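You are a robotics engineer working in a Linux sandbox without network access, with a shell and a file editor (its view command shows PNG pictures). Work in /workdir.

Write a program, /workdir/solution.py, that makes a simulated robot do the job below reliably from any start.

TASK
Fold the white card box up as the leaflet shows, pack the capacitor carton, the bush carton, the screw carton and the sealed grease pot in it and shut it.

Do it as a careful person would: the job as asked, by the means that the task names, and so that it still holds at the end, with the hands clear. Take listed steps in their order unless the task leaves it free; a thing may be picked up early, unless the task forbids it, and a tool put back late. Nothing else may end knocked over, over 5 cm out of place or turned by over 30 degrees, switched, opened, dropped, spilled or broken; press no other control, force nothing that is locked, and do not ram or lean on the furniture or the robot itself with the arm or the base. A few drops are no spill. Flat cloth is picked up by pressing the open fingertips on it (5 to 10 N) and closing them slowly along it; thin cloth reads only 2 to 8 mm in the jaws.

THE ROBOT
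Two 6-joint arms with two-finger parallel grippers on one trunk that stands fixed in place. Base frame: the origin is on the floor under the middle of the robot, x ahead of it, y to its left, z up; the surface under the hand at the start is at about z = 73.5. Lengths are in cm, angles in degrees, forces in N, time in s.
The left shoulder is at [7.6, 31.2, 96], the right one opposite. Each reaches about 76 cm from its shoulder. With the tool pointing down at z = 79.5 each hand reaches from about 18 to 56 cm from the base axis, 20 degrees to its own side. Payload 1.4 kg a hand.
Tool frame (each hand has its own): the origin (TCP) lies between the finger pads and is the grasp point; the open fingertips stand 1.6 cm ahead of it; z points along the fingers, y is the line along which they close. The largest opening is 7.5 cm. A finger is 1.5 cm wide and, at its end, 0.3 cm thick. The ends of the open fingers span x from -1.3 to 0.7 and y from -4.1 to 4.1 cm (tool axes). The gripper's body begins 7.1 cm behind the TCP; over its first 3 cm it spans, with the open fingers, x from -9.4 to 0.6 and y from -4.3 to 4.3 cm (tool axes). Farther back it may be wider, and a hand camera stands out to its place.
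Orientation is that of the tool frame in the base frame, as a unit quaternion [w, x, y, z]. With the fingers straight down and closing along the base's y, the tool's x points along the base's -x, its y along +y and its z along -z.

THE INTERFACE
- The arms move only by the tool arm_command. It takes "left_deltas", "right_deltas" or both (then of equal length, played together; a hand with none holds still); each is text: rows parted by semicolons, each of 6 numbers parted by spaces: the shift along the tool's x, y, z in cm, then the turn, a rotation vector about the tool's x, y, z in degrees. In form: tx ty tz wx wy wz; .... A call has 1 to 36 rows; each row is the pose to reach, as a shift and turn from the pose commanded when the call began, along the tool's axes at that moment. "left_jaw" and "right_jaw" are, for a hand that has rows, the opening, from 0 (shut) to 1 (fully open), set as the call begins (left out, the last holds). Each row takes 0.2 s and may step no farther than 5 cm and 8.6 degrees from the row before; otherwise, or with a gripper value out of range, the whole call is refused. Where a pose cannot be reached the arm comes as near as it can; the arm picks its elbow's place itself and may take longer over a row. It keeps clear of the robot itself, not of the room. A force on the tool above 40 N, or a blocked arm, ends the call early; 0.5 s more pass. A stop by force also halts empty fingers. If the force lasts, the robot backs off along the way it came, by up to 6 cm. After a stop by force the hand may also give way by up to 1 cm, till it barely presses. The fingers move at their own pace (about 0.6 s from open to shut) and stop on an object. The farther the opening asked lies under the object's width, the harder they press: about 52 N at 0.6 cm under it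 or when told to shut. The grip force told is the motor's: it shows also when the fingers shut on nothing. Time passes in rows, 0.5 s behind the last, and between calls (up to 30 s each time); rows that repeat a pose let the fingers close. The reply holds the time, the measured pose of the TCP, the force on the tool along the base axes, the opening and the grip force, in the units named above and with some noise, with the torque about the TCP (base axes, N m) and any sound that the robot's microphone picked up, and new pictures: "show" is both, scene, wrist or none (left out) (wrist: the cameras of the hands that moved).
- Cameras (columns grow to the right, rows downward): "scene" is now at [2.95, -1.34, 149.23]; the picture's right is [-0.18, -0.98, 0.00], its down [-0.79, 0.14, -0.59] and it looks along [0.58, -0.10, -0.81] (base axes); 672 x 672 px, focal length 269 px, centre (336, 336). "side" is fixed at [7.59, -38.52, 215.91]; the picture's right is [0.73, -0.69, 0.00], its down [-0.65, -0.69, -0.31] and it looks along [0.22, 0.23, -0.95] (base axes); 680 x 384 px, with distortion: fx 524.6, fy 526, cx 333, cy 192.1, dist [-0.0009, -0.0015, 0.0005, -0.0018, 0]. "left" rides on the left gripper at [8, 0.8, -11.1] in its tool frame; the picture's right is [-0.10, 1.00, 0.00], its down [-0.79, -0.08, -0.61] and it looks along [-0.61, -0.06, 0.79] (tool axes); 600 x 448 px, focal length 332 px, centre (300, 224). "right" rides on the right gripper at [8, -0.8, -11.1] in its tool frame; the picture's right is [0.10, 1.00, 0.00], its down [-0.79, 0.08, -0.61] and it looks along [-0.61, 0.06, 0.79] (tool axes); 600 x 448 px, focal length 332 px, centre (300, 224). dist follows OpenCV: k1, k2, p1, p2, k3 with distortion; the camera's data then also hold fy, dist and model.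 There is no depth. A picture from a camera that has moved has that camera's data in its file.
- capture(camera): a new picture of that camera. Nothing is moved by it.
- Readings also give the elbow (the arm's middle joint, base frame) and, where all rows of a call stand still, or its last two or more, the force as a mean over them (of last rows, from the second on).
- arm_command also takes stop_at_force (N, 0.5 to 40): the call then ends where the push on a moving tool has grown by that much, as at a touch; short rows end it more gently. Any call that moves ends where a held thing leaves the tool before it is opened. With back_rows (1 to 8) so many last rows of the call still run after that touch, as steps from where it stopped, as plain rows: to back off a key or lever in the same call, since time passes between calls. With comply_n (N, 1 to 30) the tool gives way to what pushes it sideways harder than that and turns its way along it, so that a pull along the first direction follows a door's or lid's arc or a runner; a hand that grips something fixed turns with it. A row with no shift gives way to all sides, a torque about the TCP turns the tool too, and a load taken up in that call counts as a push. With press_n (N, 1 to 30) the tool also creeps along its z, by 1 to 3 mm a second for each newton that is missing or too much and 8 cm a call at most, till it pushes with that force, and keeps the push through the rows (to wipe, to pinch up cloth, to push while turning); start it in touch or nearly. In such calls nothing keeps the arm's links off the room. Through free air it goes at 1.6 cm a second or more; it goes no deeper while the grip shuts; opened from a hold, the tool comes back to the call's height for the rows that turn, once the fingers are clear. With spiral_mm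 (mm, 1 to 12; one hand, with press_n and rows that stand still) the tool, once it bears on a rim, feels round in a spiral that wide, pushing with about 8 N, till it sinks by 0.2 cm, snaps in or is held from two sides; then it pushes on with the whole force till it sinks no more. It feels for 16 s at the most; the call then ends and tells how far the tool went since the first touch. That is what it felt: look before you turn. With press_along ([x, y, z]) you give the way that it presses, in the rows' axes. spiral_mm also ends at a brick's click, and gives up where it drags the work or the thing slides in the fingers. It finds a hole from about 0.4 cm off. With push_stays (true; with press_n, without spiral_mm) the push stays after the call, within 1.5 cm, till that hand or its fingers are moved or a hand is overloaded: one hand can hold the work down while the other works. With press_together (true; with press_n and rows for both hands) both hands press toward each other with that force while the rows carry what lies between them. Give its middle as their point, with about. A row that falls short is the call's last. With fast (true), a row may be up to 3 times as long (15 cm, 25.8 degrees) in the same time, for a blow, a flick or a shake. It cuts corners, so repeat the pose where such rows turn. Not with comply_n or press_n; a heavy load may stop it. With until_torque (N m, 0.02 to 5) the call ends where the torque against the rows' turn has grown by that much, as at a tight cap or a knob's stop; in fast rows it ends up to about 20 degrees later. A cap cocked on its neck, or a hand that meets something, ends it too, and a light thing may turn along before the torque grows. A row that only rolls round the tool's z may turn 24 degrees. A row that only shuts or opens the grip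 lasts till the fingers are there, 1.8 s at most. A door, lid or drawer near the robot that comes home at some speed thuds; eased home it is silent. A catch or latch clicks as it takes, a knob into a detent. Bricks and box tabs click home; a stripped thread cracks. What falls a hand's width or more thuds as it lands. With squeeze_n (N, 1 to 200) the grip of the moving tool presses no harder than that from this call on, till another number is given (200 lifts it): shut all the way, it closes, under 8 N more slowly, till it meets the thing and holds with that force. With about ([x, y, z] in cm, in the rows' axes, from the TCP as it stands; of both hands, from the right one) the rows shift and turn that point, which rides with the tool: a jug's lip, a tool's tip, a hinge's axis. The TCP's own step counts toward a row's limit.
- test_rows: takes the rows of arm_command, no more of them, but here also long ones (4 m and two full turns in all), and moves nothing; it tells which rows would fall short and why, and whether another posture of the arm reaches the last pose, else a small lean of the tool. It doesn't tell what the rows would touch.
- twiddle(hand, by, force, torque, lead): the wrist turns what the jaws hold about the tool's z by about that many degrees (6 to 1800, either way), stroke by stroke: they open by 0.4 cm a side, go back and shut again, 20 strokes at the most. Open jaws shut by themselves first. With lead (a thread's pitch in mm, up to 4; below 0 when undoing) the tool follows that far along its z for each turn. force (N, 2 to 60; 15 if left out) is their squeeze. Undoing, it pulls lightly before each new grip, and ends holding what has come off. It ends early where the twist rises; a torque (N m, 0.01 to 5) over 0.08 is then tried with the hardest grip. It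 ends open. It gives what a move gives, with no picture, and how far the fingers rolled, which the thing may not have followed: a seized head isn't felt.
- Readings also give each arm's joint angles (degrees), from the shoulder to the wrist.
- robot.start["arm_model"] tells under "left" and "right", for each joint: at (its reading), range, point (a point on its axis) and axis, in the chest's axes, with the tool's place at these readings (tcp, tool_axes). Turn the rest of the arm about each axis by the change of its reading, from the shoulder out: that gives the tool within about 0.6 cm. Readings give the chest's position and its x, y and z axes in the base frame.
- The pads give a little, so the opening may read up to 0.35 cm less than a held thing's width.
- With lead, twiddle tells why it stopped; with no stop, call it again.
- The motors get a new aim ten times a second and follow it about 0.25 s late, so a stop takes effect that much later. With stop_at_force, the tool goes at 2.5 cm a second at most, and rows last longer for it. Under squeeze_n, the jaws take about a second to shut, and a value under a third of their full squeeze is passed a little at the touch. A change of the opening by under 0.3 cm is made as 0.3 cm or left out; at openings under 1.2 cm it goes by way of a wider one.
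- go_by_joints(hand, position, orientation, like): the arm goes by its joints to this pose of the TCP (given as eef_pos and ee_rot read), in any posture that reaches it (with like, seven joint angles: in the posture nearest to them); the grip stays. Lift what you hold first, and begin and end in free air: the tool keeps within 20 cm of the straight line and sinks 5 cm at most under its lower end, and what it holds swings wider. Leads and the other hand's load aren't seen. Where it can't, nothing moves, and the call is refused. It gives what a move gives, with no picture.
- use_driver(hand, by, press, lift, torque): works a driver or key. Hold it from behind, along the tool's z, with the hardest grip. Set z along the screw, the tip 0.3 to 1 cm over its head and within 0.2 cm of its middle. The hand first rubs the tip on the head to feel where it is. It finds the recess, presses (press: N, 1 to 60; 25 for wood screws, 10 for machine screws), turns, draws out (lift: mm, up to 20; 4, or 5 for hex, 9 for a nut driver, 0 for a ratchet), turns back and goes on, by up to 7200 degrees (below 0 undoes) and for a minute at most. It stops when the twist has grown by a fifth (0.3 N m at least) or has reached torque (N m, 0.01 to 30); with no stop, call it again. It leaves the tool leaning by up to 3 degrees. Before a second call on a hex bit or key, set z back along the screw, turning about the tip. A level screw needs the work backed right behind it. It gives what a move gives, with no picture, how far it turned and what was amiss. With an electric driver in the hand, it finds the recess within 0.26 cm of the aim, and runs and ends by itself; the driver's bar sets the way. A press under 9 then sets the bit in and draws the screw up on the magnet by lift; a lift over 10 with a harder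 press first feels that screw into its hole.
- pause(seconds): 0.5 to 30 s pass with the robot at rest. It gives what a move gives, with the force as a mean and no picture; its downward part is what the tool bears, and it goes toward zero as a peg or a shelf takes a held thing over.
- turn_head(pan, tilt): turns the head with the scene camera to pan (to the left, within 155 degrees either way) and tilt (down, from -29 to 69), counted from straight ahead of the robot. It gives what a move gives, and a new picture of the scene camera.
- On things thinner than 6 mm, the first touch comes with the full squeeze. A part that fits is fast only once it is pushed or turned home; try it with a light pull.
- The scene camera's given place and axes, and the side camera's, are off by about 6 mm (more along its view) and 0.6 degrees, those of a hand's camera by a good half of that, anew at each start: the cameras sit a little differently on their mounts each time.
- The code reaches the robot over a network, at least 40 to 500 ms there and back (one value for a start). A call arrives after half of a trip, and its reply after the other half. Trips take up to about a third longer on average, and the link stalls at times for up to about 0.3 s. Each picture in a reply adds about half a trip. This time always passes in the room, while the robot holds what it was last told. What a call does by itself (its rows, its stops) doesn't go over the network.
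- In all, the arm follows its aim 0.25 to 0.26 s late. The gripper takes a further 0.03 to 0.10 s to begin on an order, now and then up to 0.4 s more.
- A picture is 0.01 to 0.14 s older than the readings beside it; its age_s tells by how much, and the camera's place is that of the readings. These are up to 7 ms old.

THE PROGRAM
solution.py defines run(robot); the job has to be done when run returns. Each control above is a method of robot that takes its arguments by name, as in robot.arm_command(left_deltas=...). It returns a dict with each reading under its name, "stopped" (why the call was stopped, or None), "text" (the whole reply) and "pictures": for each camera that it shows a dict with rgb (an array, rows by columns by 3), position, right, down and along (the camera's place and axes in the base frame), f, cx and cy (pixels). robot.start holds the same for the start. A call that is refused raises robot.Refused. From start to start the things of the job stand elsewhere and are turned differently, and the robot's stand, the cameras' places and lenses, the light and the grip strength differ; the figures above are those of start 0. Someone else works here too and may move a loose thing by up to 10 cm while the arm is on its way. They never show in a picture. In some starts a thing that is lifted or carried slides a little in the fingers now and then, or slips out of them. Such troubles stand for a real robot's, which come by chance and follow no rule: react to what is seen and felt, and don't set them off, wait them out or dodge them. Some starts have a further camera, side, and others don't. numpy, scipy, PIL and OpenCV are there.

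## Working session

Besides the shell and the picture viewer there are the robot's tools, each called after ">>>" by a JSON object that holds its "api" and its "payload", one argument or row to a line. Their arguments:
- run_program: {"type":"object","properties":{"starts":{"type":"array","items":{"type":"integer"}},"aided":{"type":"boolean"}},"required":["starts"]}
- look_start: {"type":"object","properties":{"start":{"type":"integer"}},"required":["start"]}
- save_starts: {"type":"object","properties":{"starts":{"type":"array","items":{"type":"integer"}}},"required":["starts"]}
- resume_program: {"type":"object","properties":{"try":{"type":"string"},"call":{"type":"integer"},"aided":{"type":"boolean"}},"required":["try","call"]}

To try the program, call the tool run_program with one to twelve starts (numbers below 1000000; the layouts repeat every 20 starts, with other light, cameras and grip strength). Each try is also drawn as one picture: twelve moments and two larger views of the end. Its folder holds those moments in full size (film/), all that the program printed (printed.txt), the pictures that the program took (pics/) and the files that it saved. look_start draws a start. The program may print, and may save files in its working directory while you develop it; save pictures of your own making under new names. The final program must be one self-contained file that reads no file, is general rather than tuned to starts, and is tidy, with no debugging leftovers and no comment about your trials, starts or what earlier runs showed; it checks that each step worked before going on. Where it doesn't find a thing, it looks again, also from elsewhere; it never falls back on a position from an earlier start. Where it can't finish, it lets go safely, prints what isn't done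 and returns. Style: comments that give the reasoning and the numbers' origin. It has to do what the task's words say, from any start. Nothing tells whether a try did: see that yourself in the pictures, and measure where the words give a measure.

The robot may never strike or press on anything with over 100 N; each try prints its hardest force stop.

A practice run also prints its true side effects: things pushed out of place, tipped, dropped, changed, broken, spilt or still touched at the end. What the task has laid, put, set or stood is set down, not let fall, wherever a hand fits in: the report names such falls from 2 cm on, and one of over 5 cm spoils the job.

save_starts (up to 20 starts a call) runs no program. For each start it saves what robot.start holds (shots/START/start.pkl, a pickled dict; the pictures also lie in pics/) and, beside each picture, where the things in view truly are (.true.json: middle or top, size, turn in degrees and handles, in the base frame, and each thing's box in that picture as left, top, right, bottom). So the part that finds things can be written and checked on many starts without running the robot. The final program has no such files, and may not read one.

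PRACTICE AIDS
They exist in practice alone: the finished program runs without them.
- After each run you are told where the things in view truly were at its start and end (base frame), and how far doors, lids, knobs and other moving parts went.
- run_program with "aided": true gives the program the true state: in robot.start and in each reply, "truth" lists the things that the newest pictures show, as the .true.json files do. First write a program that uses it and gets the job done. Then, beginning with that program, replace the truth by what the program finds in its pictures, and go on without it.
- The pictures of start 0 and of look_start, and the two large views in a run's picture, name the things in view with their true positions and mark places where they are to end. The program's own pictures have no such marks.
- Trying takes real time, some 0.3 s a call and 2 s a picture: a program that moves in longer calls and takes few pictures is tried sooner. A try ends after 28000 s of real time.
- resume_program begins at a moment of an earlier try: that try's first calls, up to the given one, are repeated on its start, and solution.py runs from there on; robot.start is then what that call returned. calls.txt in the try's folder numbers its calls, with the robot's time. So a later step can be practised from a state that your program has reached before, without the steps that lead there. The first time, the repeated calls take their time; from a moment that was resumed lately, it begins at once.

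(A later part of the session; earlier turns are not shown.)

```bash
cd /workdir && for d in runs/099_*; do echo "== $d: $(tail -1 $d/log.txt)"; grep -E "Trouble|cal |fingers|approach" $d/log.txt | cut -c1-130; done
```

```text
== runs/099_start116: The box is folded, packed and shut.
6 fingers [-0.94 -0.43  1.14]
9 fingers [ 0.09 -0.17 -0.06]
12 fingers [ 0.05 -0.16 -0.05]
14 cal right [ 0.07 -0.16 -0.06] [-0.02  0.1   0.23  2.72  1.02  0.31] 0.91 [] boxerr 0.2 0.2 -0.5 m171
32 fingers [ 0.15 -0.07 -0.12]
35 fingers [ 0.13  0.02 -0.38]
37 cal left [ 0.14 -0.02 -0.25] [ 0.14  0.1  -0.28 -2.57  0.65 -1.95] 0.95 [] boxerr 0.3 -0.1 -0.6 m214
649 approach: look failed [front 87/90 top 80/79 inner 180/179 back 28/28 flap 57/57 near 89/89 nf 90/90 nb 90/90 nw 90/89 far 89/
   ! 659  ["left hand out of reach, approached as far as the arm can: row 4 (row 4: the arm can't take that pose from this posture
== runs/099_start117: The box is folded, packed and shut.
6 fingers [-0.57 -0.52  1.15]
9 fingers [ 0.25 -0.27  0.02]
12 fingers [ 0.2  -0.27  0.04]
14 cal right [ 0.23 -0.27  0.03] [ 0.01 -0.05  0.01 -0.4   1.56  0.05] 0.99 [] boxerr 0.1 0.7 -0.1 m163
31 fingers [-0.35 -0.22  0.41]
34 fingers [-0.13  0.28 -0.75]
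37 fingers [-0.37 -0.19  0.42]
39 cal left [-0.36 -0.21  0.41] [-0.01  0.02 -0.09 -1.04 -2.02 -0.17] 0.80 [] boxerr 0.1 0.3 -0.3 m144
Trouble with the ears: the hand was held up at the far front ear
566 approach: look failed [front 90/90 top 80/79 inner 180/179 flap 56/56 near 89/89 nf 90/90 nb 91/91 nw 90/90 far 89/89 ff 90/90
== runs/099_start120: The box is folded, packed and shut.
5 fingers [-0.29  0.22 -0.16]
8 fingers [-0.3   0.26 -0.18]
10 cal right [-0.29  0.24 -0.17] [-0.02 -0.06 -0.13 -1.23 -2.06  0.14] 0.84 [] boxerr 0.0 0.2 -0.8 m178
35 fingers [0.23 0.17 0.13]
38 fingers [0.21 0.25 0.09]
40 cal left [0.22 0.21 0.11] [-0.02  0.08  0.3   3.4   0.78 -1.25] 0.78 [] boxerr -0.1 -0.1 -1.3 m167
115 approach: look failed [far 85/85 ff 0/-7 fb 0/-7] boxerr -0.1 0.1 -0.1 m88
320 approach: look failed [near 81/82 nf 89/89 nb 90/90 far 84/86 ff 25/25 fb 93/93] boxerr 0.1 0.0 -0.4 m63
640 approach: look failed [front 86/90 top 80/83 inner 180/179 near 89/89 nf 90/90 nb 90/90 nw 94/95 far 90/89 ff 90/90 fb 92/93 f
== runs/099_start124: The box is folded, packed and shut.
6 fingers [-0.24 -0.08  0.1 ]
9 fingers [-0.23 -0.1   0.11]
11 cal right [-0.23 -0.09  0.1 ] [-0.18  0.01 -0.04  0.44  1.62  2.7 ] 0.94 [] boxerr 0.3 0.3 0.8 m109
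36 fingers [-0.49 -0.65  0.22]
39 fingers [-0.47 -0.64  0.27]
41 cal left [-0.48 -0.64  0.24] [-0.29  0.11  0.2   2.4  -0.05  3.11] 0.90 [] boxerr 0.2 0.1 1.0 m199
   ! 592  ["left hand out of reach, approached as far as the arm can: row 3 (row 3: the arm would meet the robot's body; short by 
== runs/099_start125: The box is folded, packed and shut.
6 fingers [-0.32  0.35  0.18]
9 fingers [-0.29  0.32  0.15]
11 cal right [-0.31  0.34  0.16] [-0.07  0.   -0.05 -0.97  0.09  1.49] 0.88 [] boxerr -0.0 0.0 0.2 m165
23 fingers [-0.75 -0.01  0.15]
26 fingers [-0.67 -0.    0.11]
28 cal left [-0.71 -0.01  0.13] [-0.14  0.06 -0.14 -1.76  0.34  1.07] 0.92 [] boxerr -0.1 -0.1 0.5 m292
505 approach: look failed [front 90/90 top 80/81 inner 180/179 flap 58/57 near 89/89 nf 90/90 nb 95/94 nw 93/93 far 89/89 ff 90/90
598 approach: look failed [front 90/90 top 80/79 inner 180/179 back 29/28 flap 58/57 near 89/89 nf 90/90 nb 95/94 nw 94/93 far 89/
== runs/099_start126: The box is folded, packed and shut.
6 fingers [-0.32 -0.03  0.24]
9 fingers [-0.32 -0.03  0.26]
11 cal right [-0.32 -0.03  0.25] [ 0.02  0.04  0.24  2.65  0.69 -0.26] 0.81 [] boxerr 0.2 -0.1 -1.2 m193
28 fingers [-0.28  0.1   0.01]
31 fingers [-0.33  0.13  0.01]
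33 cal left [-0.31  0.12  0.01] [-0.05 -0.   -0.27 -1.06 -1.06 -0.27] 0.92 [] boxerr 0.2 -0.0 -1.6 m304
== runs/099_start127: The box is folded, packed and shut.
6 fingers [-0.15  0.    0.06]
9 fingers [-0.16 -0.02  0.06]
11 cal right [-0.16 -0.01  0.06] [ 0.    0.03  0.13  1.38 -0.01 -0.25] 0.89 [] boxerr 0.1 0.0 -0.2 m154
27 fingers [-0.26  0.07  0.21]
30 fingers [-0.24  0.05  0.2 ]
32 cal left [-0.25  0.06  0.2 ] [-0.19  0.15 -0.16 -1.78 -0.51  0.99] 0.93 [] boxerr 0.1 -0.1 0.3 m309
467 approach: look failed [front 90/90 top 80/80 inner 180/179 near 89/89 nf 90/90 nb 91/91 far 89/89 ff 90/90 fb 93/93 fw 94/94] 
564 approach: look failed [front 90/90 top 80/80 inner 180/179 flap 59/59 near 89/89 nf 90/90 nb 91/91 nw 88/88 far 89/89 ff 90/90
== runs/099_start128: The box is folded, packed and shut.
6 fingers [-0.17 -0.19  0.23]
9 fingers [-0.17 -0.21  0.26]
11 cal right [-0.17 -0.2   0.25] [-0.07 -0.03 -0.08 -0.7  -0.65  1.25] 0.90 [] boxerr 0.1 0.1 0.9 m157
22 fingers [-0.19 -0.46  0.15]
25 fingers [-0.03 -0.19 -0.8 ]
28 fingers [-0.17 -0.43  0.13]
30 cal left [-0.18 -0.44  0.14] [-0.33  0.2   0.14  1.9  -1.05  0.97] 0.69 [] boxerr 0.1 -0.0 1.3 m123
107 approach: look failed [far 84/84 ff 0/-3 fb 0/-4] boxerr -0.0 0.1 0.9 m80
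444 approach: look failed [front 90/90 top 80/81 inner 180/179 near 89/89 nf 90/90 nb 91/91 far 89/89 ff 90/90 fb 91/90 fw 94/94] 
== runs/099_start129: The box is folded, packed and shut.
5 fingers [-0.1   0.23 -0.39]
8 fingers [-0.03  0.19 -0.4 ]
10 cal right [-0.07  0.21 -0.4 ] [ 0.03  0.03 -0.   -1.5   2.81 -0.91] 0.94 [] boxerr 0.1 0.1 -0.4 m191
24 fingers [-0.91 -0.3   0.73]
27 fingers [-0.51 -0.45  0.13]
30 fingers [-0.53 -0.49  0.12]
32 cal left [-0.52 -0.47  0.13] [-0.25  0.24  0.12  1.89 -0.7   0.45] 0.81 [] boxerr 0.1 -0.1 0.1 m234
   ! 197  ['right hand out of reach, approached as far as the arm can: row 1 (row 1: joint 4 at its end (1 is at the shoulder); sh
   ! 198  ['right hand out of reach, approached as far as the arm can: row 1 (row 1: joint 4 at its end (1 is at the shoulder); sh
457 approach: look failed [front 90/90 top 80/83 inner 180/179 near 89/89 nf 90/90 nb 90/89 far 89/89 ff 90/90 fb 91/91 fw 95/95] 
== runs/099_start130: The box is folded, packed and shut.
6 fingers [ 0.24 -0.07  0.05]
9 fingers [ 0.22 -0.05  0.01]
11 cal right [ 0.23 -0.06  0.03] [ 0.08  0.11  0.22  1.33 -2.63 -1.58] 0.86 [] boxerr -0.1 -0.2 -0.1 m178
24 fingers [-0.14 -0.16  0.12]
27 fingers [-0.21 -0.13  0.11]
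29 cal left [-0.18 -0.14  0.11] [-0.34  0.38 -0.06 -0.06 -1.65  1.22] 0.89 [] boxerr 0.0 -0.3 -0.8 m267
== runs/099_start131: The box is folded, packed and shut.
6 fingers [-0.4   0.34  0.59]
9 fingers [-0.39  0.35  0.59]
11 cal right [-0.39  0.34  0.59] [ 0.1   0.07  0.12  0.47  1.   -1.82] 0.89 [] boxerr 0.2 -0.0 -2.5 m165
24 fingers [-0.1  -0.37  0.55]
27 fingers [-0.1  -0.31  0.52]
29 cal left [-0.1  -0.34  0.54] [-0.24  0.28 -0.21 -1.77  0.04  2.03] 0.88 [] boxerr 0.0 -0.2 -1.3 m289
428 approach: look failed [front 90/90 top 80/80 inner 180/179 near 89/89 nf 90/90 nb 92/92 far 89/89 ff 90/90 fb 90/90 fw 94/94] 
524 approach: look failed [front 90/90 top 80/80 inner 180/179 flap 56/56 near 89/89 nf 90/90 nb 92/92 nw 90/90 far 89/89 ff 90/90
541 approach: look failed [front 90/90 top 80/80 inner 180/179 flap 56/56 near 89/89 nf 90/90 nb 92/92 nw 90/90 far 89/89 ff 90/90
600 approach: look failed [front 90/90 top 80/79 inner 180/179 back 29/28 flap 57/56 near 89/89 nf 90/90 nb 92/92 nw 90/90 far 89/
   ! 648  ["left hand out of reach, approached as far as the arm can: row 4 (row 4: the arm can't take that pose from this posture
657 approach: look failed [front 90/90 top 80/79 inner 180/179 back 28/28 flap 57/56 near 89/89 nf 90/90 nb 92/92 nw 90/90 far 89/
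== runs/099_start132: The box is folded, packed and shut.
8 fingers [-0.09 -0.12 -0.31]
11 fingers [-0.1  -0.12 -0.32]
13 cal right [-0.1  -0.12 -0.32] [ 0.03  0.17  0.29  3.75 -0.45 -2.21] 0.89 [] boxerr 0.0 0.4 0.3 m156
31 fingers [-0.23  0.23 -0.67]
34 fingers [-0.44 -0.14  0.38]
37 fingers [-0.37 -0.19  0.37]
39 cal left [-0.41 -0.16  0.38] [-0.09  0.15  0.37  3.44 -0.58  1.27] 0.72 [] boxerr 0.3 0.1 0.9 m144
515 approach: look failed [front 92/90 top 80/81 inner 180/179 near 89/89 nf 90/90 nb 91/91 far 90/89 ff 90/90 fb 92/91 fw 95/97] 
676 approach: look failed [front 89/90 top 80/78 inner 180/179 back 30/29 flap 59/59 near 89/89 nf 91/90 nb 90/90 nw 90/89 far 89/
```

```bash
cd /workdir && cat src/k_lid.py
```

```text
# ---------------------------------------------------------------------------------------------------------------------
# Leaflet steps 7 to 9: back wall, wings, flap and lid
# ---------------------------------------------------------------------------------------------------------------------

def heading(angle):
    """The direction in which a panel of the lid's chain points when the creases before it add up to that angle."""
    return V(0, cos(angle), sin(angle))


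def lid_point(back, lid, along, out=0):
    """The point so far along the lid and so far off its outer face."""
    return V(0, 8.65, T / 2) + 5.25 * heading(back) + along * heading(back + lid) + (out + T / 2) * heading(back + lid - 90)


def front_pose(point, lean=0):
    """The left hand's pose for work on the front wall and the flap: jaws across the wall, leaning out of the box."""
    return Pose(point + 1.5 * X, rot(X, lean) @ frame(-Z - .5 * X, X))


SIDE_VIEW = front_pose(V(6.5, -13, 11), 25)                 # the left camera sees the edges of wing and flap from here
ASTRIDE = 1.7                                               # the opening with which the jaws slide freely on the front wall


def pushing(back, lid, along=15, clear=0, gap=0):
    """The right hand's leading finger behind the lid. While the lid is flatter than the finger, its side bears on the lid's end."""
    out = .3 + (16.45 - along) * np.tan(np.radians(max(0, 52 - back - lid)))
    return Pose(lid_point(back, lid, along, out + clear) + 1.5 * X + heading(-45) * gap / 2, frame(-Z - Y - .8 * X, X))


def tell(cell, t, cam='scene'): #D
    PICS and cell.picture(cam); cell.keep() #D
    print(cell.n, t, 'R', cell.pose('right').tip[1:], cell.force('right').round(), 'L', cell.pose('left').tip[1:], cell.force('left').round(), 'box', (cell.tbox - cell.x[BOX])[:2], #D
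          ' '.join('%s %.0f' % (short(n), cell.true.get(n, -1)) for n in ('back', 'lid', 'flap', 'near wing', 'far wing'))) #D


def crease_lid(cell):
    """Wings and flap are creased while the table still backs the lid. The wings have to rest upright to enter the box.
    The flap is left at about 55 degrees, for it is its spring against the front wall that holds the lid shut."""
    park(cell, 'left')
    for name, enough, goal in (('far wing', 86, 166), ('near wing', 86, 166), ('flap', 45, 108)):
        pinch_up(cell, name, enough, goal, WING_PLACE)


def hold_front(cell):
    """The box weighs far less than it takes to bend its back crease, so the left hand clamps it."""
    approach(cell, 'left', lambda: front_pose(V(0, -8.33, 8)), height=10, gap=3.5, squeeze_n=30)
    grip = front_pose(V(0, -8.33, 2.5))
    cell.move('left', grip, step=1.5)
    cell.move('left', *[grip] * 5, gap=0)
    if not .5 < cell.gap('left') < 1.3:
        raise Trouble('the left hand has missed the front wall')


def lift_lid(cell):
    """Lifts the lid by its flap as far as the arm reaches. It then rests high enough for a finger to get behind it."""
    flap = cell.fold('flap')

    def grip(total, off=0):
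        lid = min(total / 5, 11)                            # the lid's own crease gives a little
        tip = lid_point(total - lid, lid, 16.4, -T / 2) + (1.3 + off) * heading(total + flap) - X
        return Pose(tip, frame(-heading(total + flap) - .35 * X, X))

    cell.travel('right', grip(0, 5.5), gap=3, squeeze_n=15)
    cell.loosen(.2, .5)
    cell.look('right')
    cell.move('right', grip(0), step=1.5)
    cell.move('right', *[grip(0)] * 5, gap=0)
    peak = max([total for total in range(60, 81, 5) if cell.margin('right', grip(total)) > 2], default=60)
    cell.move('right', *[grip(total) for total in range(5, peak + 1, 5)])
    cell.move('right', *[grip(total) for total in range(peak - 5, 24, -5)])
    cell.move('right', *[grip(25)] * 3, grip(25, 6), gap=4)
    cell.settle('right')
    cell.expect('back', 21, 6)
    cell.expect('lid', 0, 2)


def outside_lid(back, lid=0):
    """A place behind the lid and beyond the arc of its flap."""
    return Pose(lid_point(back, lid, 21.5, 2) + 1.5 * X, pushing(0, 0).R)


def get_behind(cell):
    """Measures how the back wall and the lid rest, and takes the shut right fingers behind the lid."""
    height = max(23, card_points(cell.angles())[:, 2].max() + 3)
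    cell.travel('right', cell.upright('right', V(3, 18, height)), height=height, gap=0)
    cell.expect('back', cell.fold('back'), 6)
    found = cell.look('right', 'back', range(0, 61, 15))
    print(cell.n, 'behind', found, cell.state()) #D
    back, lid = cell.fold('back'), cell.fold('lid')
    if back + lid < 14:
        raise Trouble('the lid has not come up')
    cell.travel('right', outside_lid(back, lid), height=outside_lid(back, lid).tip[2] + 7)
    cell.move('right', pushing(back, lid, clear=1.2), step=2)


def sweep_lid(cell):
    """Pushes the lid up to 66 degrees. Its own crease takes a seventh of the angle."""
    angles = np.linspace(cell.fold('back') + cell.fold('lid'), 66, 7)
    cell.move('right', *[pushing(angle * 6 / 7, angle / 7) for angle in angles], step=2)


def to_packing_place(cell, slack):
    """The left hand reaches all of the box's floor only while the box's middle is within 51 cm of that arm's base.
    The right wrist needs room to 56 cm behind that middle."""
    park(cell, 'left')
    x = max(39, cell.table.edge + 6.5)
    place(cell, V(x, 30 - np.sqrt(50.8 ** 2 - (x - 6) ** 2), 183), [(0, 56)], slack=slack)
    park(cell, 'right')


def raise_back(cell):
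    """Creases the back wall upright. It springs back half way, which leaves the box open for packing."""
    to_packing_place(cell, 1)
    hold_front(cell)
    if cell.fold('back') < 14:
        lift_lid(cell)
    get_behind(cell)
    sweep_lid(cell)
    way = [pushing(*step) for step in ((66, 9, 14), (74, 9, 11.5), (83, 8, 8.5))]
    cell.move('right', *way, way[-1], step=2)
    tell(cell, 'upright') #D
    cell.move('right', *way[::-1], pushing(56, 5), pushing(45, 0), pushing(40, 0, clear=1.2), outside_lid(40), step=2)
    cell.move('left', *[front_pose(V(0, -8.33, 2.5))] * 3, front_pose(V(0, -8.33, 8)), gap=2.6, step=1.5)
    cell.settle('left')
    cell.expect('back', 29, 5)
    cell.expect('lid', 0, 3)
    tell(cell, 'free') #D


def cornered(lid, behind):
    """The right hand's leading finger on the lid, and its other one so far behind the back wall."""
    return pushing(90, lid, (5.3 - behind) / sin(lid), gap=OPEN)


def straddle(lean, height, off=0):
    """The left jaws astride the front wall, where they keep the box from sliding."""
    return front_pose(V(0, -8.83, height) + heading(lean) * ASTRIDE / 2 + heading(lean + 90) * off, lean)


def make_way(cell):
    """With the back wall nearly up, the push no longer lifts the box, so the left hand leans out of the flap's way."""
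    cell.move('left', *[straddle(0, 2.5)] * 2, straddle(0, 4.3), straddle(18, 4.5), straddle(35, 4.6), *[straddle(48, 4.6)] * 2,
              gap=ASTRIDE, step=1, swing=5)
    tell(cell, 'guide') #D


def push_by_lid(cell):
    """The push moves down the lid as it goes, so that the back wall is upright before the wings come to the back ears."""
    sweep_lid(cell)
    cell.move('right', *[pushing(back, 10, along, gap=OPEN) for back, along in ((66, 14), (70, 13.5), (74, 12.5), (77, 11.5))],
              step=2, gap=OPEN)
    make_way(cell)
    cell.move('right', *[pushing(*step, gap=OPEN) for step in ((84, 10, 10.5), (90, 12, 10), (90, 19, 9.3), (90, 26, 8.5), (90, 33, 7.5))],
              *[cornered(lid, 1.2) for lid in (40, 48, 56)], cornered(62, .6), *[cornered(68, -.3)] * 2, step=.8)


def push_by_crease(cell):
    """A lid that has been bent before would fold too early under a push, so it is pushed just above its crease. One finger
    then stays there and keeps the back wall up, while the jaws open and the other one slides out along the lid."""
    back, lid = cell.fold('back'), cell.fold('lid')
    cell.move('right', pushing(back, lid, 1.2, 1.2), *[pushing(angle, lid, 1.2) for angle in np.linspace(back, 68, 4)], step=2)
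    make_way(cell)
    cell.move('right', pushing(80, lid + 4, 1.2), *[pushing(90, lid + 8, 1.2)] * 2, step=.8)
    tell(cell, 'wall up') #D
    for gap in np.linspace(1.5, OPEN, 5):
        cell.move('right', *[pushing(90, 46, gap + 1.2, gap=gap)] * 2, gap=gap)
    tell(cell, 'opened') #D
    cell.move('right', *[cornered(*step) for step in ((40, .5), (42, .7), (48, .6), (53, .2), (58, 0), (63, -.1), (68, -.3), (68, -.3))], step=.5)


def back_off(cell):
    """Takes the right hand away from behind the box."""
    here = cell.pose('right')
    cell.move('right', Pose(here.tip + V(0, 3, 3), here.R), Pose(here.tip + V(0, 8, 10), here.R), step=1.5)
    tell(cell, 'off') #D


def sprung_open(cell, reason):
    """Notes how the back wall and the lid rest once they are let go, and gives up this try."""
    cell.expect('back', 45, 6)
    cell.expect('lid', spring_back(cell.fold('lid')), 8)
    cell.expect('flap', 57, 6)
    raise Trouble(reason)


def lower_lid(cell):
    """Brings the back wall up and the lid down to 66 degrees, where the push is steep enough for the table's friction
    to hold the box. The left hand then comes away and measures lid and flap."""
    get_behind(cell)
    (push_by_lid if cell.fold('lid') < 20 else push_by_crease)(cell)
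    tell(cell, 'cornered') #D
    cell.expect('lid', 50, 8)
    if np.linalg.norm(cell.pose('right').tip - cornered(68, -.3).tip) < 1.5:       # the crease alone makes the hand lag by 0.3 cm
        cell.move('left', straddle(48, 4.6, 2), straddle(48, 4.6, 5), front_pose(V(1.5, -14, 10), 40), SIDE_VIEW, step=1.5)
        cell.expect('flap', cell.fold('flap'), 4)
        cell.recognise('left', ('back', 'lid'), ((90, 64), (78, 64), (90, 50)))
    tell(cell, 'seen') #D
    if cell.fold('back') < 83 or cell.fold('lid') < 54:
        back_off(cell)
        sprung_open(cell, 'the wings have not gone into the box')


def tucking(lid, flap, lean=15, depth=3.0, off=0):
    """One left fingertip on the lid and the other so far down the flap. Gives the pose and the opening."""
    angle = 88 + lid + flap                                 # pushed from the front, the back wall gives 2 degrees
    on_flap = lid_point(88, lid, 16.45, -T / 2) + depth * heading(angle) + T / 2 * heading(angle - 90)
    gap = (lid_point(88, lid, 0) - on_flap) @ heading(lid - 2) / cos(lid - 2 - lean)
    return front_pose(on_flap + gap / 2 * heading(lean) + (.2 + off) * heading(lean + 90), lean), gap


def tuck_flap(cell):
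    """The left jaws fork the lid's front edge, turn the flap in and bring it down behind the front wall. The flap needs
    93 degrees to clear the wall and loses its spring beyond 120, so it is aimed between them. The right hand backs the box."""
    lid, flap = cell.fold('lid'), cell.fold('flap')
    above = tucking(lid, flap, off=2.5)[0]
    cell.move('left', Pose(V(8, -13, above.tip[2] + 1), above.R), Pose(above.tip + Z, above.R), above, gap=5.2)
    cell.move('left', tucking(lid, flap)[0], tucking((lid + 70) / 2, flap + 10)[0], tucking(70, 76)[0], step=.7)
    cell.move('right', *[cornered(68, -.1)] * 2, step=.5)
    tell(cell, 'down') #D
    push, backstop, origin = V(0, 0, 0), cell.world(cell.pose('right'))[0], cell.x[:2].copy()
    for step in ((70, 86), (70, 96), (71, 104), (72, 108, 16), (74, 108, 18, 2.9), (77, 106, 21, 2.6), (80, 100, 24, 2.2)):
        pose, gap = tucking(*step)
        for _ in range(2):
            push = cell.follow('left', pose, push, gap)
            cell.x[:2] = origin + (cell.world(cell.pose('right'))[0] - backstop)[:2]
        tell(cell, 'tuck %s' % (step[:2],), 'left') #D
    cell.move('left', *[on_lid(81)] * 2, gap=OPEN)
    press_lid(cell)
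    back_off(cell)


def on_lid(lid, off=0):
    """The open left hand's inner fingertip on the lid, 3.5 cm from its front edge."""
    return front_pose(lid_point(88, lid, 13, .2 + off) - heading(15) * OPEN / 2, 15)


def press_lid(cell):
    cell.move('left', on_lid(86), *[on_lid(92)] * 2, step=.5)
    tell(cell, 'shut') #D
    cell.move('left', on_lid(92, 1), on_lid(92, 6), step=.7)
    cell.expect('back', 88, 2)
    cell.expect('lid', 92, 2)


def is_shut(cell):
    """A lid that has sprung open shows the things in the box, and one that is ajar shows the edges of its wing and flap."""
    cell.travel('left', SIDE_VIEW, height=11, gap=ASTRIDE)
    pic = cell.recognise('left', ('lid', 'flap'), ((92, 88), (82, 96), (74, 100)))
    sightings = [spot_item(pic, *cell.camera('left', pic), name, lambda foot: T) for name in ITEMS]
    print(cell.n, 'contents', [s and '%.2f %s' % (s.misfit, s.in_box_frame(cell)[0][:2]) for s in sightings]) #D
    if any(s and s.misfit < .6 and np.all(abs(s.in_box_frame(cell)[0]) < 8) for s in sightings):
        sprung_open(cell, 'the lid has sprung open')
    return cell.fold('lid') > 86


def shut_box(cell):
    if cell.fold('lid') < 68:
        park(cell, 'right')
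        hold_front(cell)
        lower_lid(cell)
        tuck_flap(cell)
    park(cell, 'right')
    for _ in range(2):
        if is_shut(cell):
            return
        cell.travel('left', on_lid(cell.fold('lid'), 2), height=11, gap=OPEN)
        press_lid(cell)
    raise Trouble('the lid does not stay down')
```

```bash
cd /workdir && ls runs/099_start116 runs/099_start116/film | grep -v -E '^[vsk][0-9]{3}' | head -40; for s in 116 125 120 132; do echo == $s; tail -8 runs/099_start$s/log.txt | cut -c1-230; done; grep -n "!" runs/099_start132/log.txt | cut -c1-150
```

```text
runs/099_start116:
calls.txt
film
film.png
forces.txt
log.txt
pics
printed.txt
solution.py
table.z

runs/099_start116/film:
00_0s.png
01_34s.png
02_82s.png
03_124s.png
04_199s.png
05_286s.png
06_442s.png
07_607s.png
08_751s.png
09_880s.png
10_1071s.png
11_1243s.png
== 116
695 tuck (74, 108) R [6.11 5.46] [-1.  2. -1.] L [-4.63  8.56] [-2. -1.  1.] box [-0.02  0.22] back 86 lid 76 flap 102 nw 89 fw 89
697 tuck (77, 106) R [6.11 5.46] [-1.  2. -0.] L [-4.97  8.16] [ 0. -5. -1.] box [-0.02  0.22] back 86 lid 78 flap 102 nw 89 fw 89
699 tuck (80, 100) R [6.11 5.45] [-0.  1. -1.] L [-5.48  7.68] [ 1. -2.  0.] box [-0.02  0.21] back 86 lid 80 flap 103 nw 89 fw 89
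701 shut R [6.11 5.46] [-0.  2. -0.] L [-7.37  5.17] [-0.  1.  3.] box [-0.02  0.21] back 87 lid 90 flap 90 nw 89 fw 89
703 off R [14.2  15.47] [-1. -1. -2.] L [-7.63 10.87] [-0.  0. -1.] box [-0.02  0.21] back 87 lid 90 flap 90 nw 89 fw 89
707 recognise ['75 0.79', '67 0.63', '67 0.58'] [front 89/90 top 80/77 inner 180/179 back 87/87 lid 90/90 flap 88/90 near 89/89 nf 90/90 nb 90/90 nw 90/89 far 89/89 ff 90/90 fb 88/90 fw 89/89] boxerr -0.1 -0.1 0.1 m75
707 contents [None, None, None, None]
The box is folded, packed and shut.
== 125
682 tuck (74, 108) R [6.11 5.42] [2. 1. 1.] L [-4.64  8.55] [-2.  0.  0.] box [-0.06  0.31] back 86 lid 77 flap 102 nw 92 fw 93
684 tuck (77, 106) R [6.11 5.4 ] [1. 0. 0.] L [-4.96  8.1 ] [-2.  1.  1.] box [-0.07  0.34] back 86 lid 79 flap 102 nw 92 fw 93
686 tuck (80, 100) R [6.11 5.4 ] [1. 1. 2.] L [-5.46  7.74] [-2.  2. -1.] box [-0.07  0.33] back 87 lid 80 flap 103 nw 92 fw 93
688 shut R [6.11 5.39] [-0.  0.  1.] L [-7.46  5.2 ] [ 0. -0.  3.] box [-0.07  0.33] back 87 lid 90 flap 89 nw 92 fw 93
690 off R [14.19 15.34] [-1. -1. -2.] L [-7.52 10.83] [-1.  0. -2.] box [-0.07  0.33] back 88 lid 90 flap 89 nw 92 fw 93
694 recognise ['49 0.69', '50 0.56', '43 0.45'] [front 90/90 top 80/77 inner 180/179 back 87/88 lid 91/90 flap 88/89 near 89/89 nf 90/90 nb 95/89 nw 94/92 far 89/89 ff 90/90 fb 92/90 fw 93/92] boxerr 0.1 -0.2 0.2 m49
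694 contents [None, None, None, None]
The box is folded, packed and shut.
== 120
835 tuck (74, 108) R [6.   5.25] [1. 1. 1.] L [-4.61  8.54] [-1. -1.  1.] box [-0.09  0.27] back 86 lid 77 flap 105 nw 94 fw 91
837 tuck (77, 106) R [6.   5.25] [1. 1. 2.] L [-4.96  8.14] [-3.  0.  1.] box [-0.09  0.27] back 86 lid 79 flap 104 nw 94 fw 91
839 tuck (80, 100) R [6.   5.25] [ 1.  1. -1.] L [-5.53  7.78] [ 1. -2.  0.] box [-0.09  0.27] back 87 lid 81 flap 105 nw 94 fw 91
841 shut R [5.98 5.24] [0. 1. 1.] L [-7.57  4.98] [0. 1. 3.] box [-0.09  0.27] back 88 lid 91 flap 88 nw 94 fw 91
843 off R [14.15 14.93] [-2.  0. -3.] L [-7.75 10.73] [ 0.  0. -1.] box [-0.09  0.27] back 88 lid 91 flap 88 nw 94 fw 91
847 recognise ['65 0.80', '63 0.63', '63 0.60'] [front 86/90 top 81/79 inner 180/179 back 88/88 lid 92/91 flap 88/88 near 89/89 nf 89/90 nb 89/90 nw 95/94 far 89/89 ff 91/90 fb 93/90 fw 91/90] boxerr 0.2 -0.2 0.8 m65
847 contents [None, None, None, None]
The box is folded, packed and shut.
== 132
760 tuck (74, 108) R [6.23 5.38] [1. 1. 2.] L [-4.58  8.63] [-2.  1.  1.] box [0.04 0.45] back 86 lid 76 flap 106 nw 89 fw 97
762 tuck (77, 106) R [6.23 5.38] [2. 1. 1.] L [-4.93  8.23] [ 2. -4.  2.] box [0.04 0.45] back 86 lid 78 flap 106 nw 89 fw 97
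764 tuck (80, 100) R [6.23 5.37] [ 0. -0.  1.] L [-5.6   7.73] [ 1. -0. -1.] box [-0.15  0.52] back 90 lid 77 flap 113 nw 89 fw 97
766 shut R [6.21 5.38] [0. 1. 1.] L [-7.69  4.98] [-2.  3.  2.] box [-0.15  0.72] back 88 lid 91 flap 88 nw 89 fw 97
768 off R [14.27 15.07] [-1. -0. -2.] L [-7.89 10.79] [-0. -0. -2.] box [-0.15  0.72] back 88 lid 91 flap 88 nw 89 fw 97
772 recognise ['67 0.71', '63 0.58', '63 0.54'] [front 90/90 top 81/76 inner 180/179 back 88/88 lid 92/91 flap 88/88 near 89/89 nf 91/90 nb 90/90 nw 90/89 far 89/90 ff 97/90 fb 91/90 fw 98/96] boxerr 0.2 -0.4 0.7 m67
772 contents [None, None, None, None]
The box is folded, packed and shut.
16:   ! 50 stopped in row 7 (right hand): the force on the tool passed its limit at 43 N (the reading []
68:   ! 376 stopped in row 2 (left hand): the held thing left the tool; the commanded pose is now the  []
74:   ! 393  ['heard: click, click']
84:   ! 436 stopped in row 3 (right hand): the force on the tool passed its limit at 42 N (the reading []
86:   ! 445 stopped in row 3 (right hand): the force on the tool passed its limit at 44 N (the reading []
88:   ! 453 stopped in row 3 (right hand): the force on the tool passed its limit at 42 N (the reading []
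90:   ! 462 stopped in row 3 (right hand): the force on the tool passed its limit at 50 N (the reading []
96:   ! 484 stopped in row 2 (right hand): the force on the tool passed its limit at 46 N (the reading []
98:   ! 494 stopped in row 2 (right hand): the force on the tool passed its limit at 45 N (the reading []
```

View /workdir/runs/099_start116/film.png

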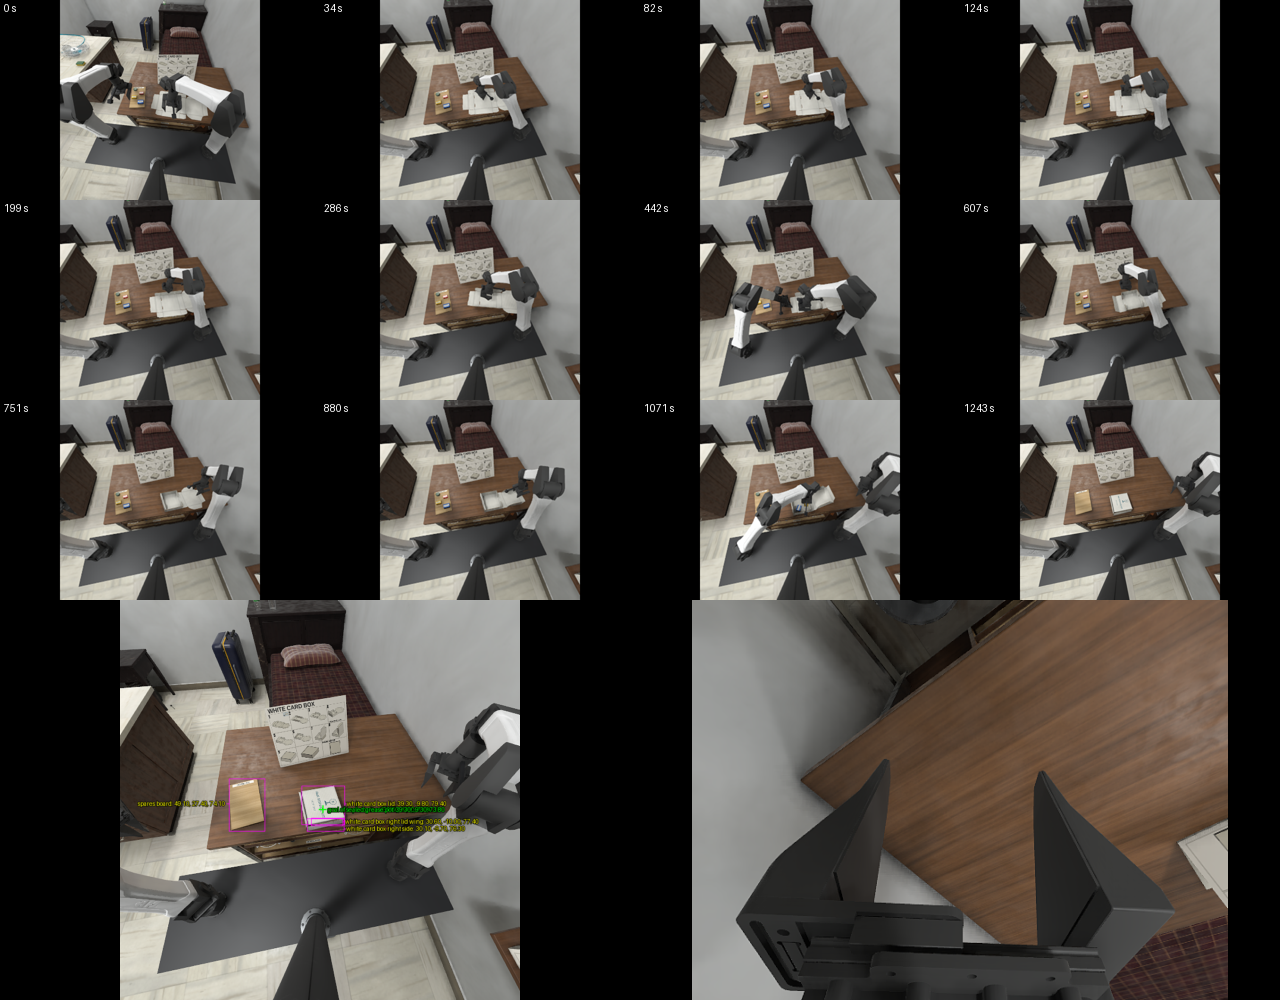

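```bash
cd /workdir && cat src/g_pinch.py; sed -n 78,104p runs/099_start132/log.txt | cut -c1-200; awk '$1>=430 && $1<=466' runs/099_start132/forces.txt
```

```text
# ---------------------------------------------------------------------------------------------------------------------
# Creasing a panel that lies on the table
# ---------------------------------------------------------------------------------------------------------------------

LEAN = 36                                                   # degrees: the most that the wrist can lean at every crease
PRESS = 22                                                  # N on the inner fingertip: its friction holds the card in place


def spring_back(peak):
    """The angle at which a crease rests after it was bent to peak. It is elastic up to 15 degrees and keeps 60 % of the rest."""
    return max(0, .6 * (peak - 15))


class Pinch:
    """Folds a panel with one hand. The inner fingertip presses the card down beside the crease, and the outer finger
    pushes the panel's edge toward it, while the hand leans over and the jaws shut. As the jaws span only 7.5 cm,
    the panel is raised in several strokes, each with the inner finger farther from the crease."""

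    def __init__(self, cell, hand, name):
        self.cell, self.hand, self.name, self.box = cell, hand, name, cell.x[BOX].copy()
        self.crease, self.out, self.length = CREASES[name]
        self.axis = np.cross(self.out, Z)
        self.inside, self.sink = 2, 0                       # the inner finger's distance from the crease; the height's correction
        options = []
        for side in (1, -1):
            for slant in range(-20, 31, 5):                 # along the crease the hand is free to lean as the joints like it
                self.R = frame(-Z - side * np.tan(np.radians(slant)) * self.axis, side * self.axis)
                options.append((min(self.room(), 20) - .3 * abs(slant - 10), self.R))
        self.R = max(options, key=lambda option: option[0])[1]
        print(cell.n, 'pinch', name, 'room %.0f' % max(o[0] for o in options)) #D

    def room(self):
        return min(self.cell.margin(self.hand, self.pose(lean, gap, PRESS)) for lean, gap in ((0, OPEN), (LEAN, 6), (LEAN, 2)))

    def has_moved(self):
        return np.any(abs(self.cell.x[BOX] - self.box) > (4, 4, 15))

    def has_drifted(self):
        """Each stroke shifts the card by up to 1 cm, which may take the crease out of reach or off the table."""
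        return self.has_moved() or self.room() < 4 or self.cell.world(Pose(self.crease, self.R))[0][0] < self.cell.table.edge

    def pose(self, lean, gap, press=0, height=0):
        """The hand's pose about the inner fingertip, which is 0.3 cm thick."""
        at = self.crease - self.out * (self.inside + .3) + Z * (height - self.sink * press / PRESS)
        Q = rot(self.axis, lean)
        return Pose(at + Q @ self.out * (gap / 2 + .3), Q @ self.R, -press * (Z + .25 * self.out), at)

    def move(self, *poses, **options):
        done = self.cell.move(self.hand, *poses, **options)
        if 'force' in (self.cell.last['stopped'] or ''):
            self.sink -= 10 * CM_PER_N
        return done

    def share(self):
        """From the wrist's torque: 0 with all of the load on the inner finger, 1 with all of it on the outer one."""
        cell, hand = self.cell, self.hand
        torque = cell.box()[1].T @ V(*cell.last[hand + '_wrist_torque']) @ self.axis
        return .5 + 100 * torque / max(cell.force(hand)[2], 8) / cell.gap(hand)

    def shortfall(self):
        """On the way down the joints' friction adds about 5 N to the reading."""
        return PRESS + 5 - self.cell.force(self.hand)[2]

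    def press(self, gap):
        self.sink = 0
        self.move(*[self.pose(0, gap, 0, 1.5)] * 2, gap=gap)
        self.move(self.pose(0, gap, 5), self.pose(0, gap, PRESS), step=.6)
        for _ in range(4):
            if abs(self.shortfall()) < 3:
                break
            self.sink += np.clip(self.shortfall() * CM_PER_N, -.4, .4)
            self.move(self.pose(0, gap, PRESS))

    def release(self, lean, peak):
        """Lets the panel come back slowly, and ends where the camera sees its edge from the side."""
        way = [self.pose(lean, gap, 8) for gap in np.linspace(self.cell.gap(self.hand), OPEN, 4)]
        way += [self.pose(lean, OPEN, 0, 3.5), self.pose(0, OPEN, 0, 7)]
        if not 25 < spring_back(peak) < 60:
            way.append(Pose(self.crease - 8 * self.out + 7 * Z, self.R))
        self.move(*way, gap=OPEN)

    def first_stroke(self, squeeze):
        """A flat panel offers only its cut edge, T high. With both fingertips down, the outer one on the table, the jaws
        take hold of that edge, and leaning the hand lifts it."""
        self.inside = 1.0
        gap, level = min(self.inside + self.length + .7, OPEN), 0
        self.press(gap)
        for _ in range(5):
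            if self.share() > .35 or self.shortfall() < -7:
                break
            level -= .9
            self.move(self.pose(level, gap, PRESS))
        print(self.cell.n, 'level %.1f share %.2f short %.0f sink %.2f' % (level, self.share(), self.shortfall(), self.sink)) #D
        self.sink += min(self.shortfall() + 3, 0) * CM_PER_N
        self.inside, gap = self.inside - .4, gap - .7       # both fingers slide in as the jaws shut
        self.move(*[self.pose(level, gap, PRESS)] * 4, gap=gap - 1.3, squeeze_n=squeeze)
        gap = self.cell.gap(self.hand)
        self.move(self.pose(level + LEAN / 2, gap - .1, PRESS), self.pose(level + LEAN + 2, gap - .4, PRESS), swing=5)
        self.release(LEAN, LEAN)
        return LEAN

    def path(self, angle, rise):
        """Lean and gap with the panel at that angle and its edge so far up the outer finger. Past 90 + LEAN degrees
        it is the outer fingertip that bears on the panel."""
        if angle >= 90 + LEAN:
            return LEAN, (self.inside * sin(angle) + T / 2 * (1 + cos(angle))) / sin(angle - LEAN)
        edge = V(self.inside + self.length * cos(angle) + T / 2 * sin(angle), self.length * sin(angle) - T / 2 * (1 + cos(angle)))
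        reach = np.linalg.norm(edge)
        return np.degrees(np.arctan2(edge[1], edge[0]) - np.arcsin(min(1, rise / reach))), np.sqrt(max(reach ** 2 - rise ** 2, 0))

    def stroke(self, goal):
        """Folds a raised panel as far toward the goal as the lean allows, and returns that angle."""
        start, length = self.cell.fold(self.name), self.length
        self.inside = min(OPEN - (.8 if start < 50 else 1.1) - length * cos(start), length + .5)
        rise = min(length * sin(start) - T, length - self.inside * sin(LEAN))
        end = start                                         # past 130 degrees the panel has to pass the inner finger
        while end < goal and self.path(end + 2, rise)[0] < LEAN + 1.5 and (end < 130 or self.inside > length - 1):
            end += 2
        lean, gap = self.path(start, rise)
        self.press(OPEN)
        self.move(*[self.pose(lean, gap, PRESS)] * 3, gap=gap - .5, squeeze_n=15)
        upright = min(end, 90 + LEAN)
        angles = np.r_[np.linspace(start, upright, int((upright - start) / 25) + 2), np.arange(end, 128, -8)[::-1]]
        for a, b in zip(angles, angles[1:]):
            way = [self.path(angle, rise) for angle in np.linspace(a, b, 4)[1:]]
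            lean, gap = way[-1]
            if b > 128:
                self.sink += np.clip(self.shortfall() * .025, -.2, .25)
            slack, squeeze = (.5, 15) if b < 110 else (.3, 25)     # the jaws lead, so that the edge stays on the finger
            if not self.move(*[self.pose(*step, PRESS) for step in way], gap=gap - slack, squeeze_n=squeeze):
                end = b
                break
        self.release(lean, end)
        return end


def pinch_up(cell, name, enough, goal, spot, hand='right'):
    """Bends a panel toward the goal, stroke by stroke, till it is seen to rest at enough degrees."""
    crease, out, length = CREASES[name]
    outside = [(crease + out * (length + 2) + np.cross(out, Z) * aside)[:2] for aside in (-4, 0, 4)]
    pinch, squeeze = None, 20
    for stroke in range(12):
        if cell.fold(name) >= enough:
            return
        if pinch is None or pinch.has_drifted():
            place(cell, spot, outside, [(crease + 2 * out)[:2]], slack=1 if pinch else 1.5)
            pinch = Pinch(cell, hand, name)
            approach(cell, hand, lambda: pinch.pose(0, OPEN, 0, 7), height=9, gap=OPEN)
            if pinch.has_moved():
                continue
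        else:
            cell.travel(hand, pinch.pose(0, OPEN, 0, 7), height=7, gap=OPEN)
        angle = cell.fold(name)
        if angle < 7:
            peak, squeeze = pinch.first_stroke(squeeze), min(squeeze + 4, 28)
        else:
            peak = pinch.stroke(goal)
        if name == 'inner':                                 # the two creases beside it take up some of the bend
            peak -= 10
            cell.expect('top', 2, 2)
            cell.expect('front', 0, 1)
        measure(cell, name, max(angle, spring_back(peak)))
    raise Trouble('the %s panel does not stay up' % name)
396 place [ 42. -20. 180.] off [1.5  0.09 0.57]
396 pinch far wing room 20
403 level -1.8 share 0.71 short -1 sink 0.00
408 far wing ok +2 (24, 43) 2.6 [fw 8/2] boxerr 0.2 -0.9 -0.5 m99
418 far wing ok +2 (39, 43) 2.1 [fw 26/29] boxerr 0.2 -1.0 0.7 m76
428 far wing ok +2 (39, 42) 1.3 [fw 46/47] boxerr 0.2 -0.9 0.7 m82
   ! 436 stopped in row 3 (right hand): the force on the tool passed its limit at 42 N (the reading []
439 far wing ok +2 (26, 33) 2.5 [fw 64/70] boxerr -0.0 -0.9 0.2 m98
   ! 445 stopped in row 3 (right hand): the force on the tool passed its limit at 44 N (the reading []
448 far wing ok +2 (39, 44) 1.0 [fw 69/70] boxerr 0.0 -0.8 0.2 m84
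   ! 453 stopped in row 3 (right hand): the force on the tool passed its limit at 42 N (the reading []
456 far wing ok +2 (40, 44) 0.9 [fw 69/70] boxerr 0.0 -0.8 0.7 m86
   ! 462 stopped in row 3 (right hand): the force on the tool passed its limit at 50 N (the reading []
465 far wing ok +2 (42, 45) 0.9 [fw 69/70] boxerr 0.1 -0.8 -0.1 m85
465 place [ 42. -20. 180.] off [ 4.02 -1.39 10.12]
465 wall grip ('far', np.float64(89.0), 1, 0) room 18
475 place [ 42. -20. 180.] off [ 0.03 -0.59  0.51]
475 pinch far wing room 20
   ! 484 stopped in row 2 (right hand): the force on the tool passed its limit at 46 N (the reading []
487 far wing ok +2 (25, 31) 2.1 [fw 67/70] boxerr 0.0 -0.7 -0.0 m97
   ! 494 stopped in row 2 (right hand): the force on the tool passed its limit at 45 N (the reading []
497 far wing ok +2 (28, 34) 2.2 [fw 67/71] boxerr -0.0 -0.8 -0.2 m101
512 far wing ok +2 (24, 29) 1.2 [fw 95/97] boxerr 0.0 -0.8 -0.5 m98
512 place [ 42. -20. 180.] off [ 0.95 -1.15  7.54]
512 wall grip ('far', np.float64(89.84920641484942), 1, 0) room 18
515 approach: look failed [front 92/90 top 80/81 inner 180/179 near 89/89 nf 90/90 nb 91/91 far 90/89 ff 90/90 fb 92/91 fw 95/97] boxerr 0.0 -0.8 -0.5 m21
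528 place [ 42. -20. 180.] off [0.33 0.25 0.88]
430 r tip [-8.79 23.81  1.7 ] F [0. 0. 2.] gap 7.47 grip 0
431 r tip [-7.81 23.4  -0.08] F [-6.  3. 29.] gap 7.44 grip 0
432 r tip [-7.1  23.49  0.09] F [-4.  2. 28.] gap 6.45 grip 0
433 r tip [-6.5  23.37  0.35] F [-4.  2. 29.] gap 5.79 grip 0
434 r tip [-5.83 23.29  0.54] F [-0.  2. 32.] gap 4.77 grip 0
435 r tip [-5.22 23.34  0.52] F [ 4.  4. 37.] gap 3.72 grip 0
436 r tip [-6.42 23.63  1.54] F [ 4. -0.  9.] gap 2.88 grip 0
437 r tip [ 0.61 23.13  6.62] F [-5.  2. -1.] gap 7.50 grip 0
440 r tip [-9.06 23.73  7.23] F [ 3. -1.  1.] gap 7.50 grip 0
441 r tip [-8.18 23.66  1.78] F [-0. -0.  2.] gap 7.50 grip 0
442 r tip [-7.27 23.48 -0.05] F [-4.  2. 29.] gap 7.47 grip 0
443 r tip [-6.44 23.41  0.6 ] F [-1.  2. 32.] gap 6.81 grip 0
444 r tip [-5.73 23.41  0.79] F [ 2.  3. 35.] gap 5.67 grip 0
445 r tip [-6.72 23.73  1.91] F [ 3.  1. 15.] gap 4.95 grip 0
446 r tip [-6.75 23.21  6.16] F [ 6. -1.  1.] gap 7.50 grip 0
449 r tip [-7.95 23.46  7.11] F [-5.  1. -1.] gap 7.50 grip 0
450 r tip [-7.52 23.61  1.64] F [ 0. -1.  0.] gap 7.50 grip 0
451 r tip [-6.62 23.55 -0.03] F [-6.  1. 29.] gap 7.47 grip 0
452 r tip [-5.88 23.34  0.8 ] F [-0.  2. 33.] gap 7.08 grip 0
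453 r tip [-6.41 23.49  1.9 ] F [ 6.  1. 21.] gap 6.15 grip 0
454 r tip [-6.88 23.47  6.4 ] F [ 6. -1.  2.] gap 7.50 grip 0
457 r tip [-7.52 23.42  7.13] F [-4.  0. -1.] gap 7.50 grip 0
458 r tip [-7.68 23.57  1.69] F [1. 0. 2.] gap 7.50 grip 0
459 r tip [-6.6  23.37  0.09] F [-7.  3. 29.] gap 7.47 grip 0
460 r tip [-5.78 23.32  0.89] F [-3.  2. 28.] gap 7.08 grip 0
461 r tip [-5.1  23.36  0.93] F [ 3.  4. 39.] gap 5.97 grip 0
462 r tip [-6.23 23.53  1.96] F [ 5. -0. 15.] gap 5.31 grip 0
463 r tip [-6.41 23.21  6.03] F [-1.  0. -2.] gap 7.50 grip 0
466 r tip [-9.36  0.06  7.8 ] F [4. 3. 0.] gap 3.90 grip 0
```

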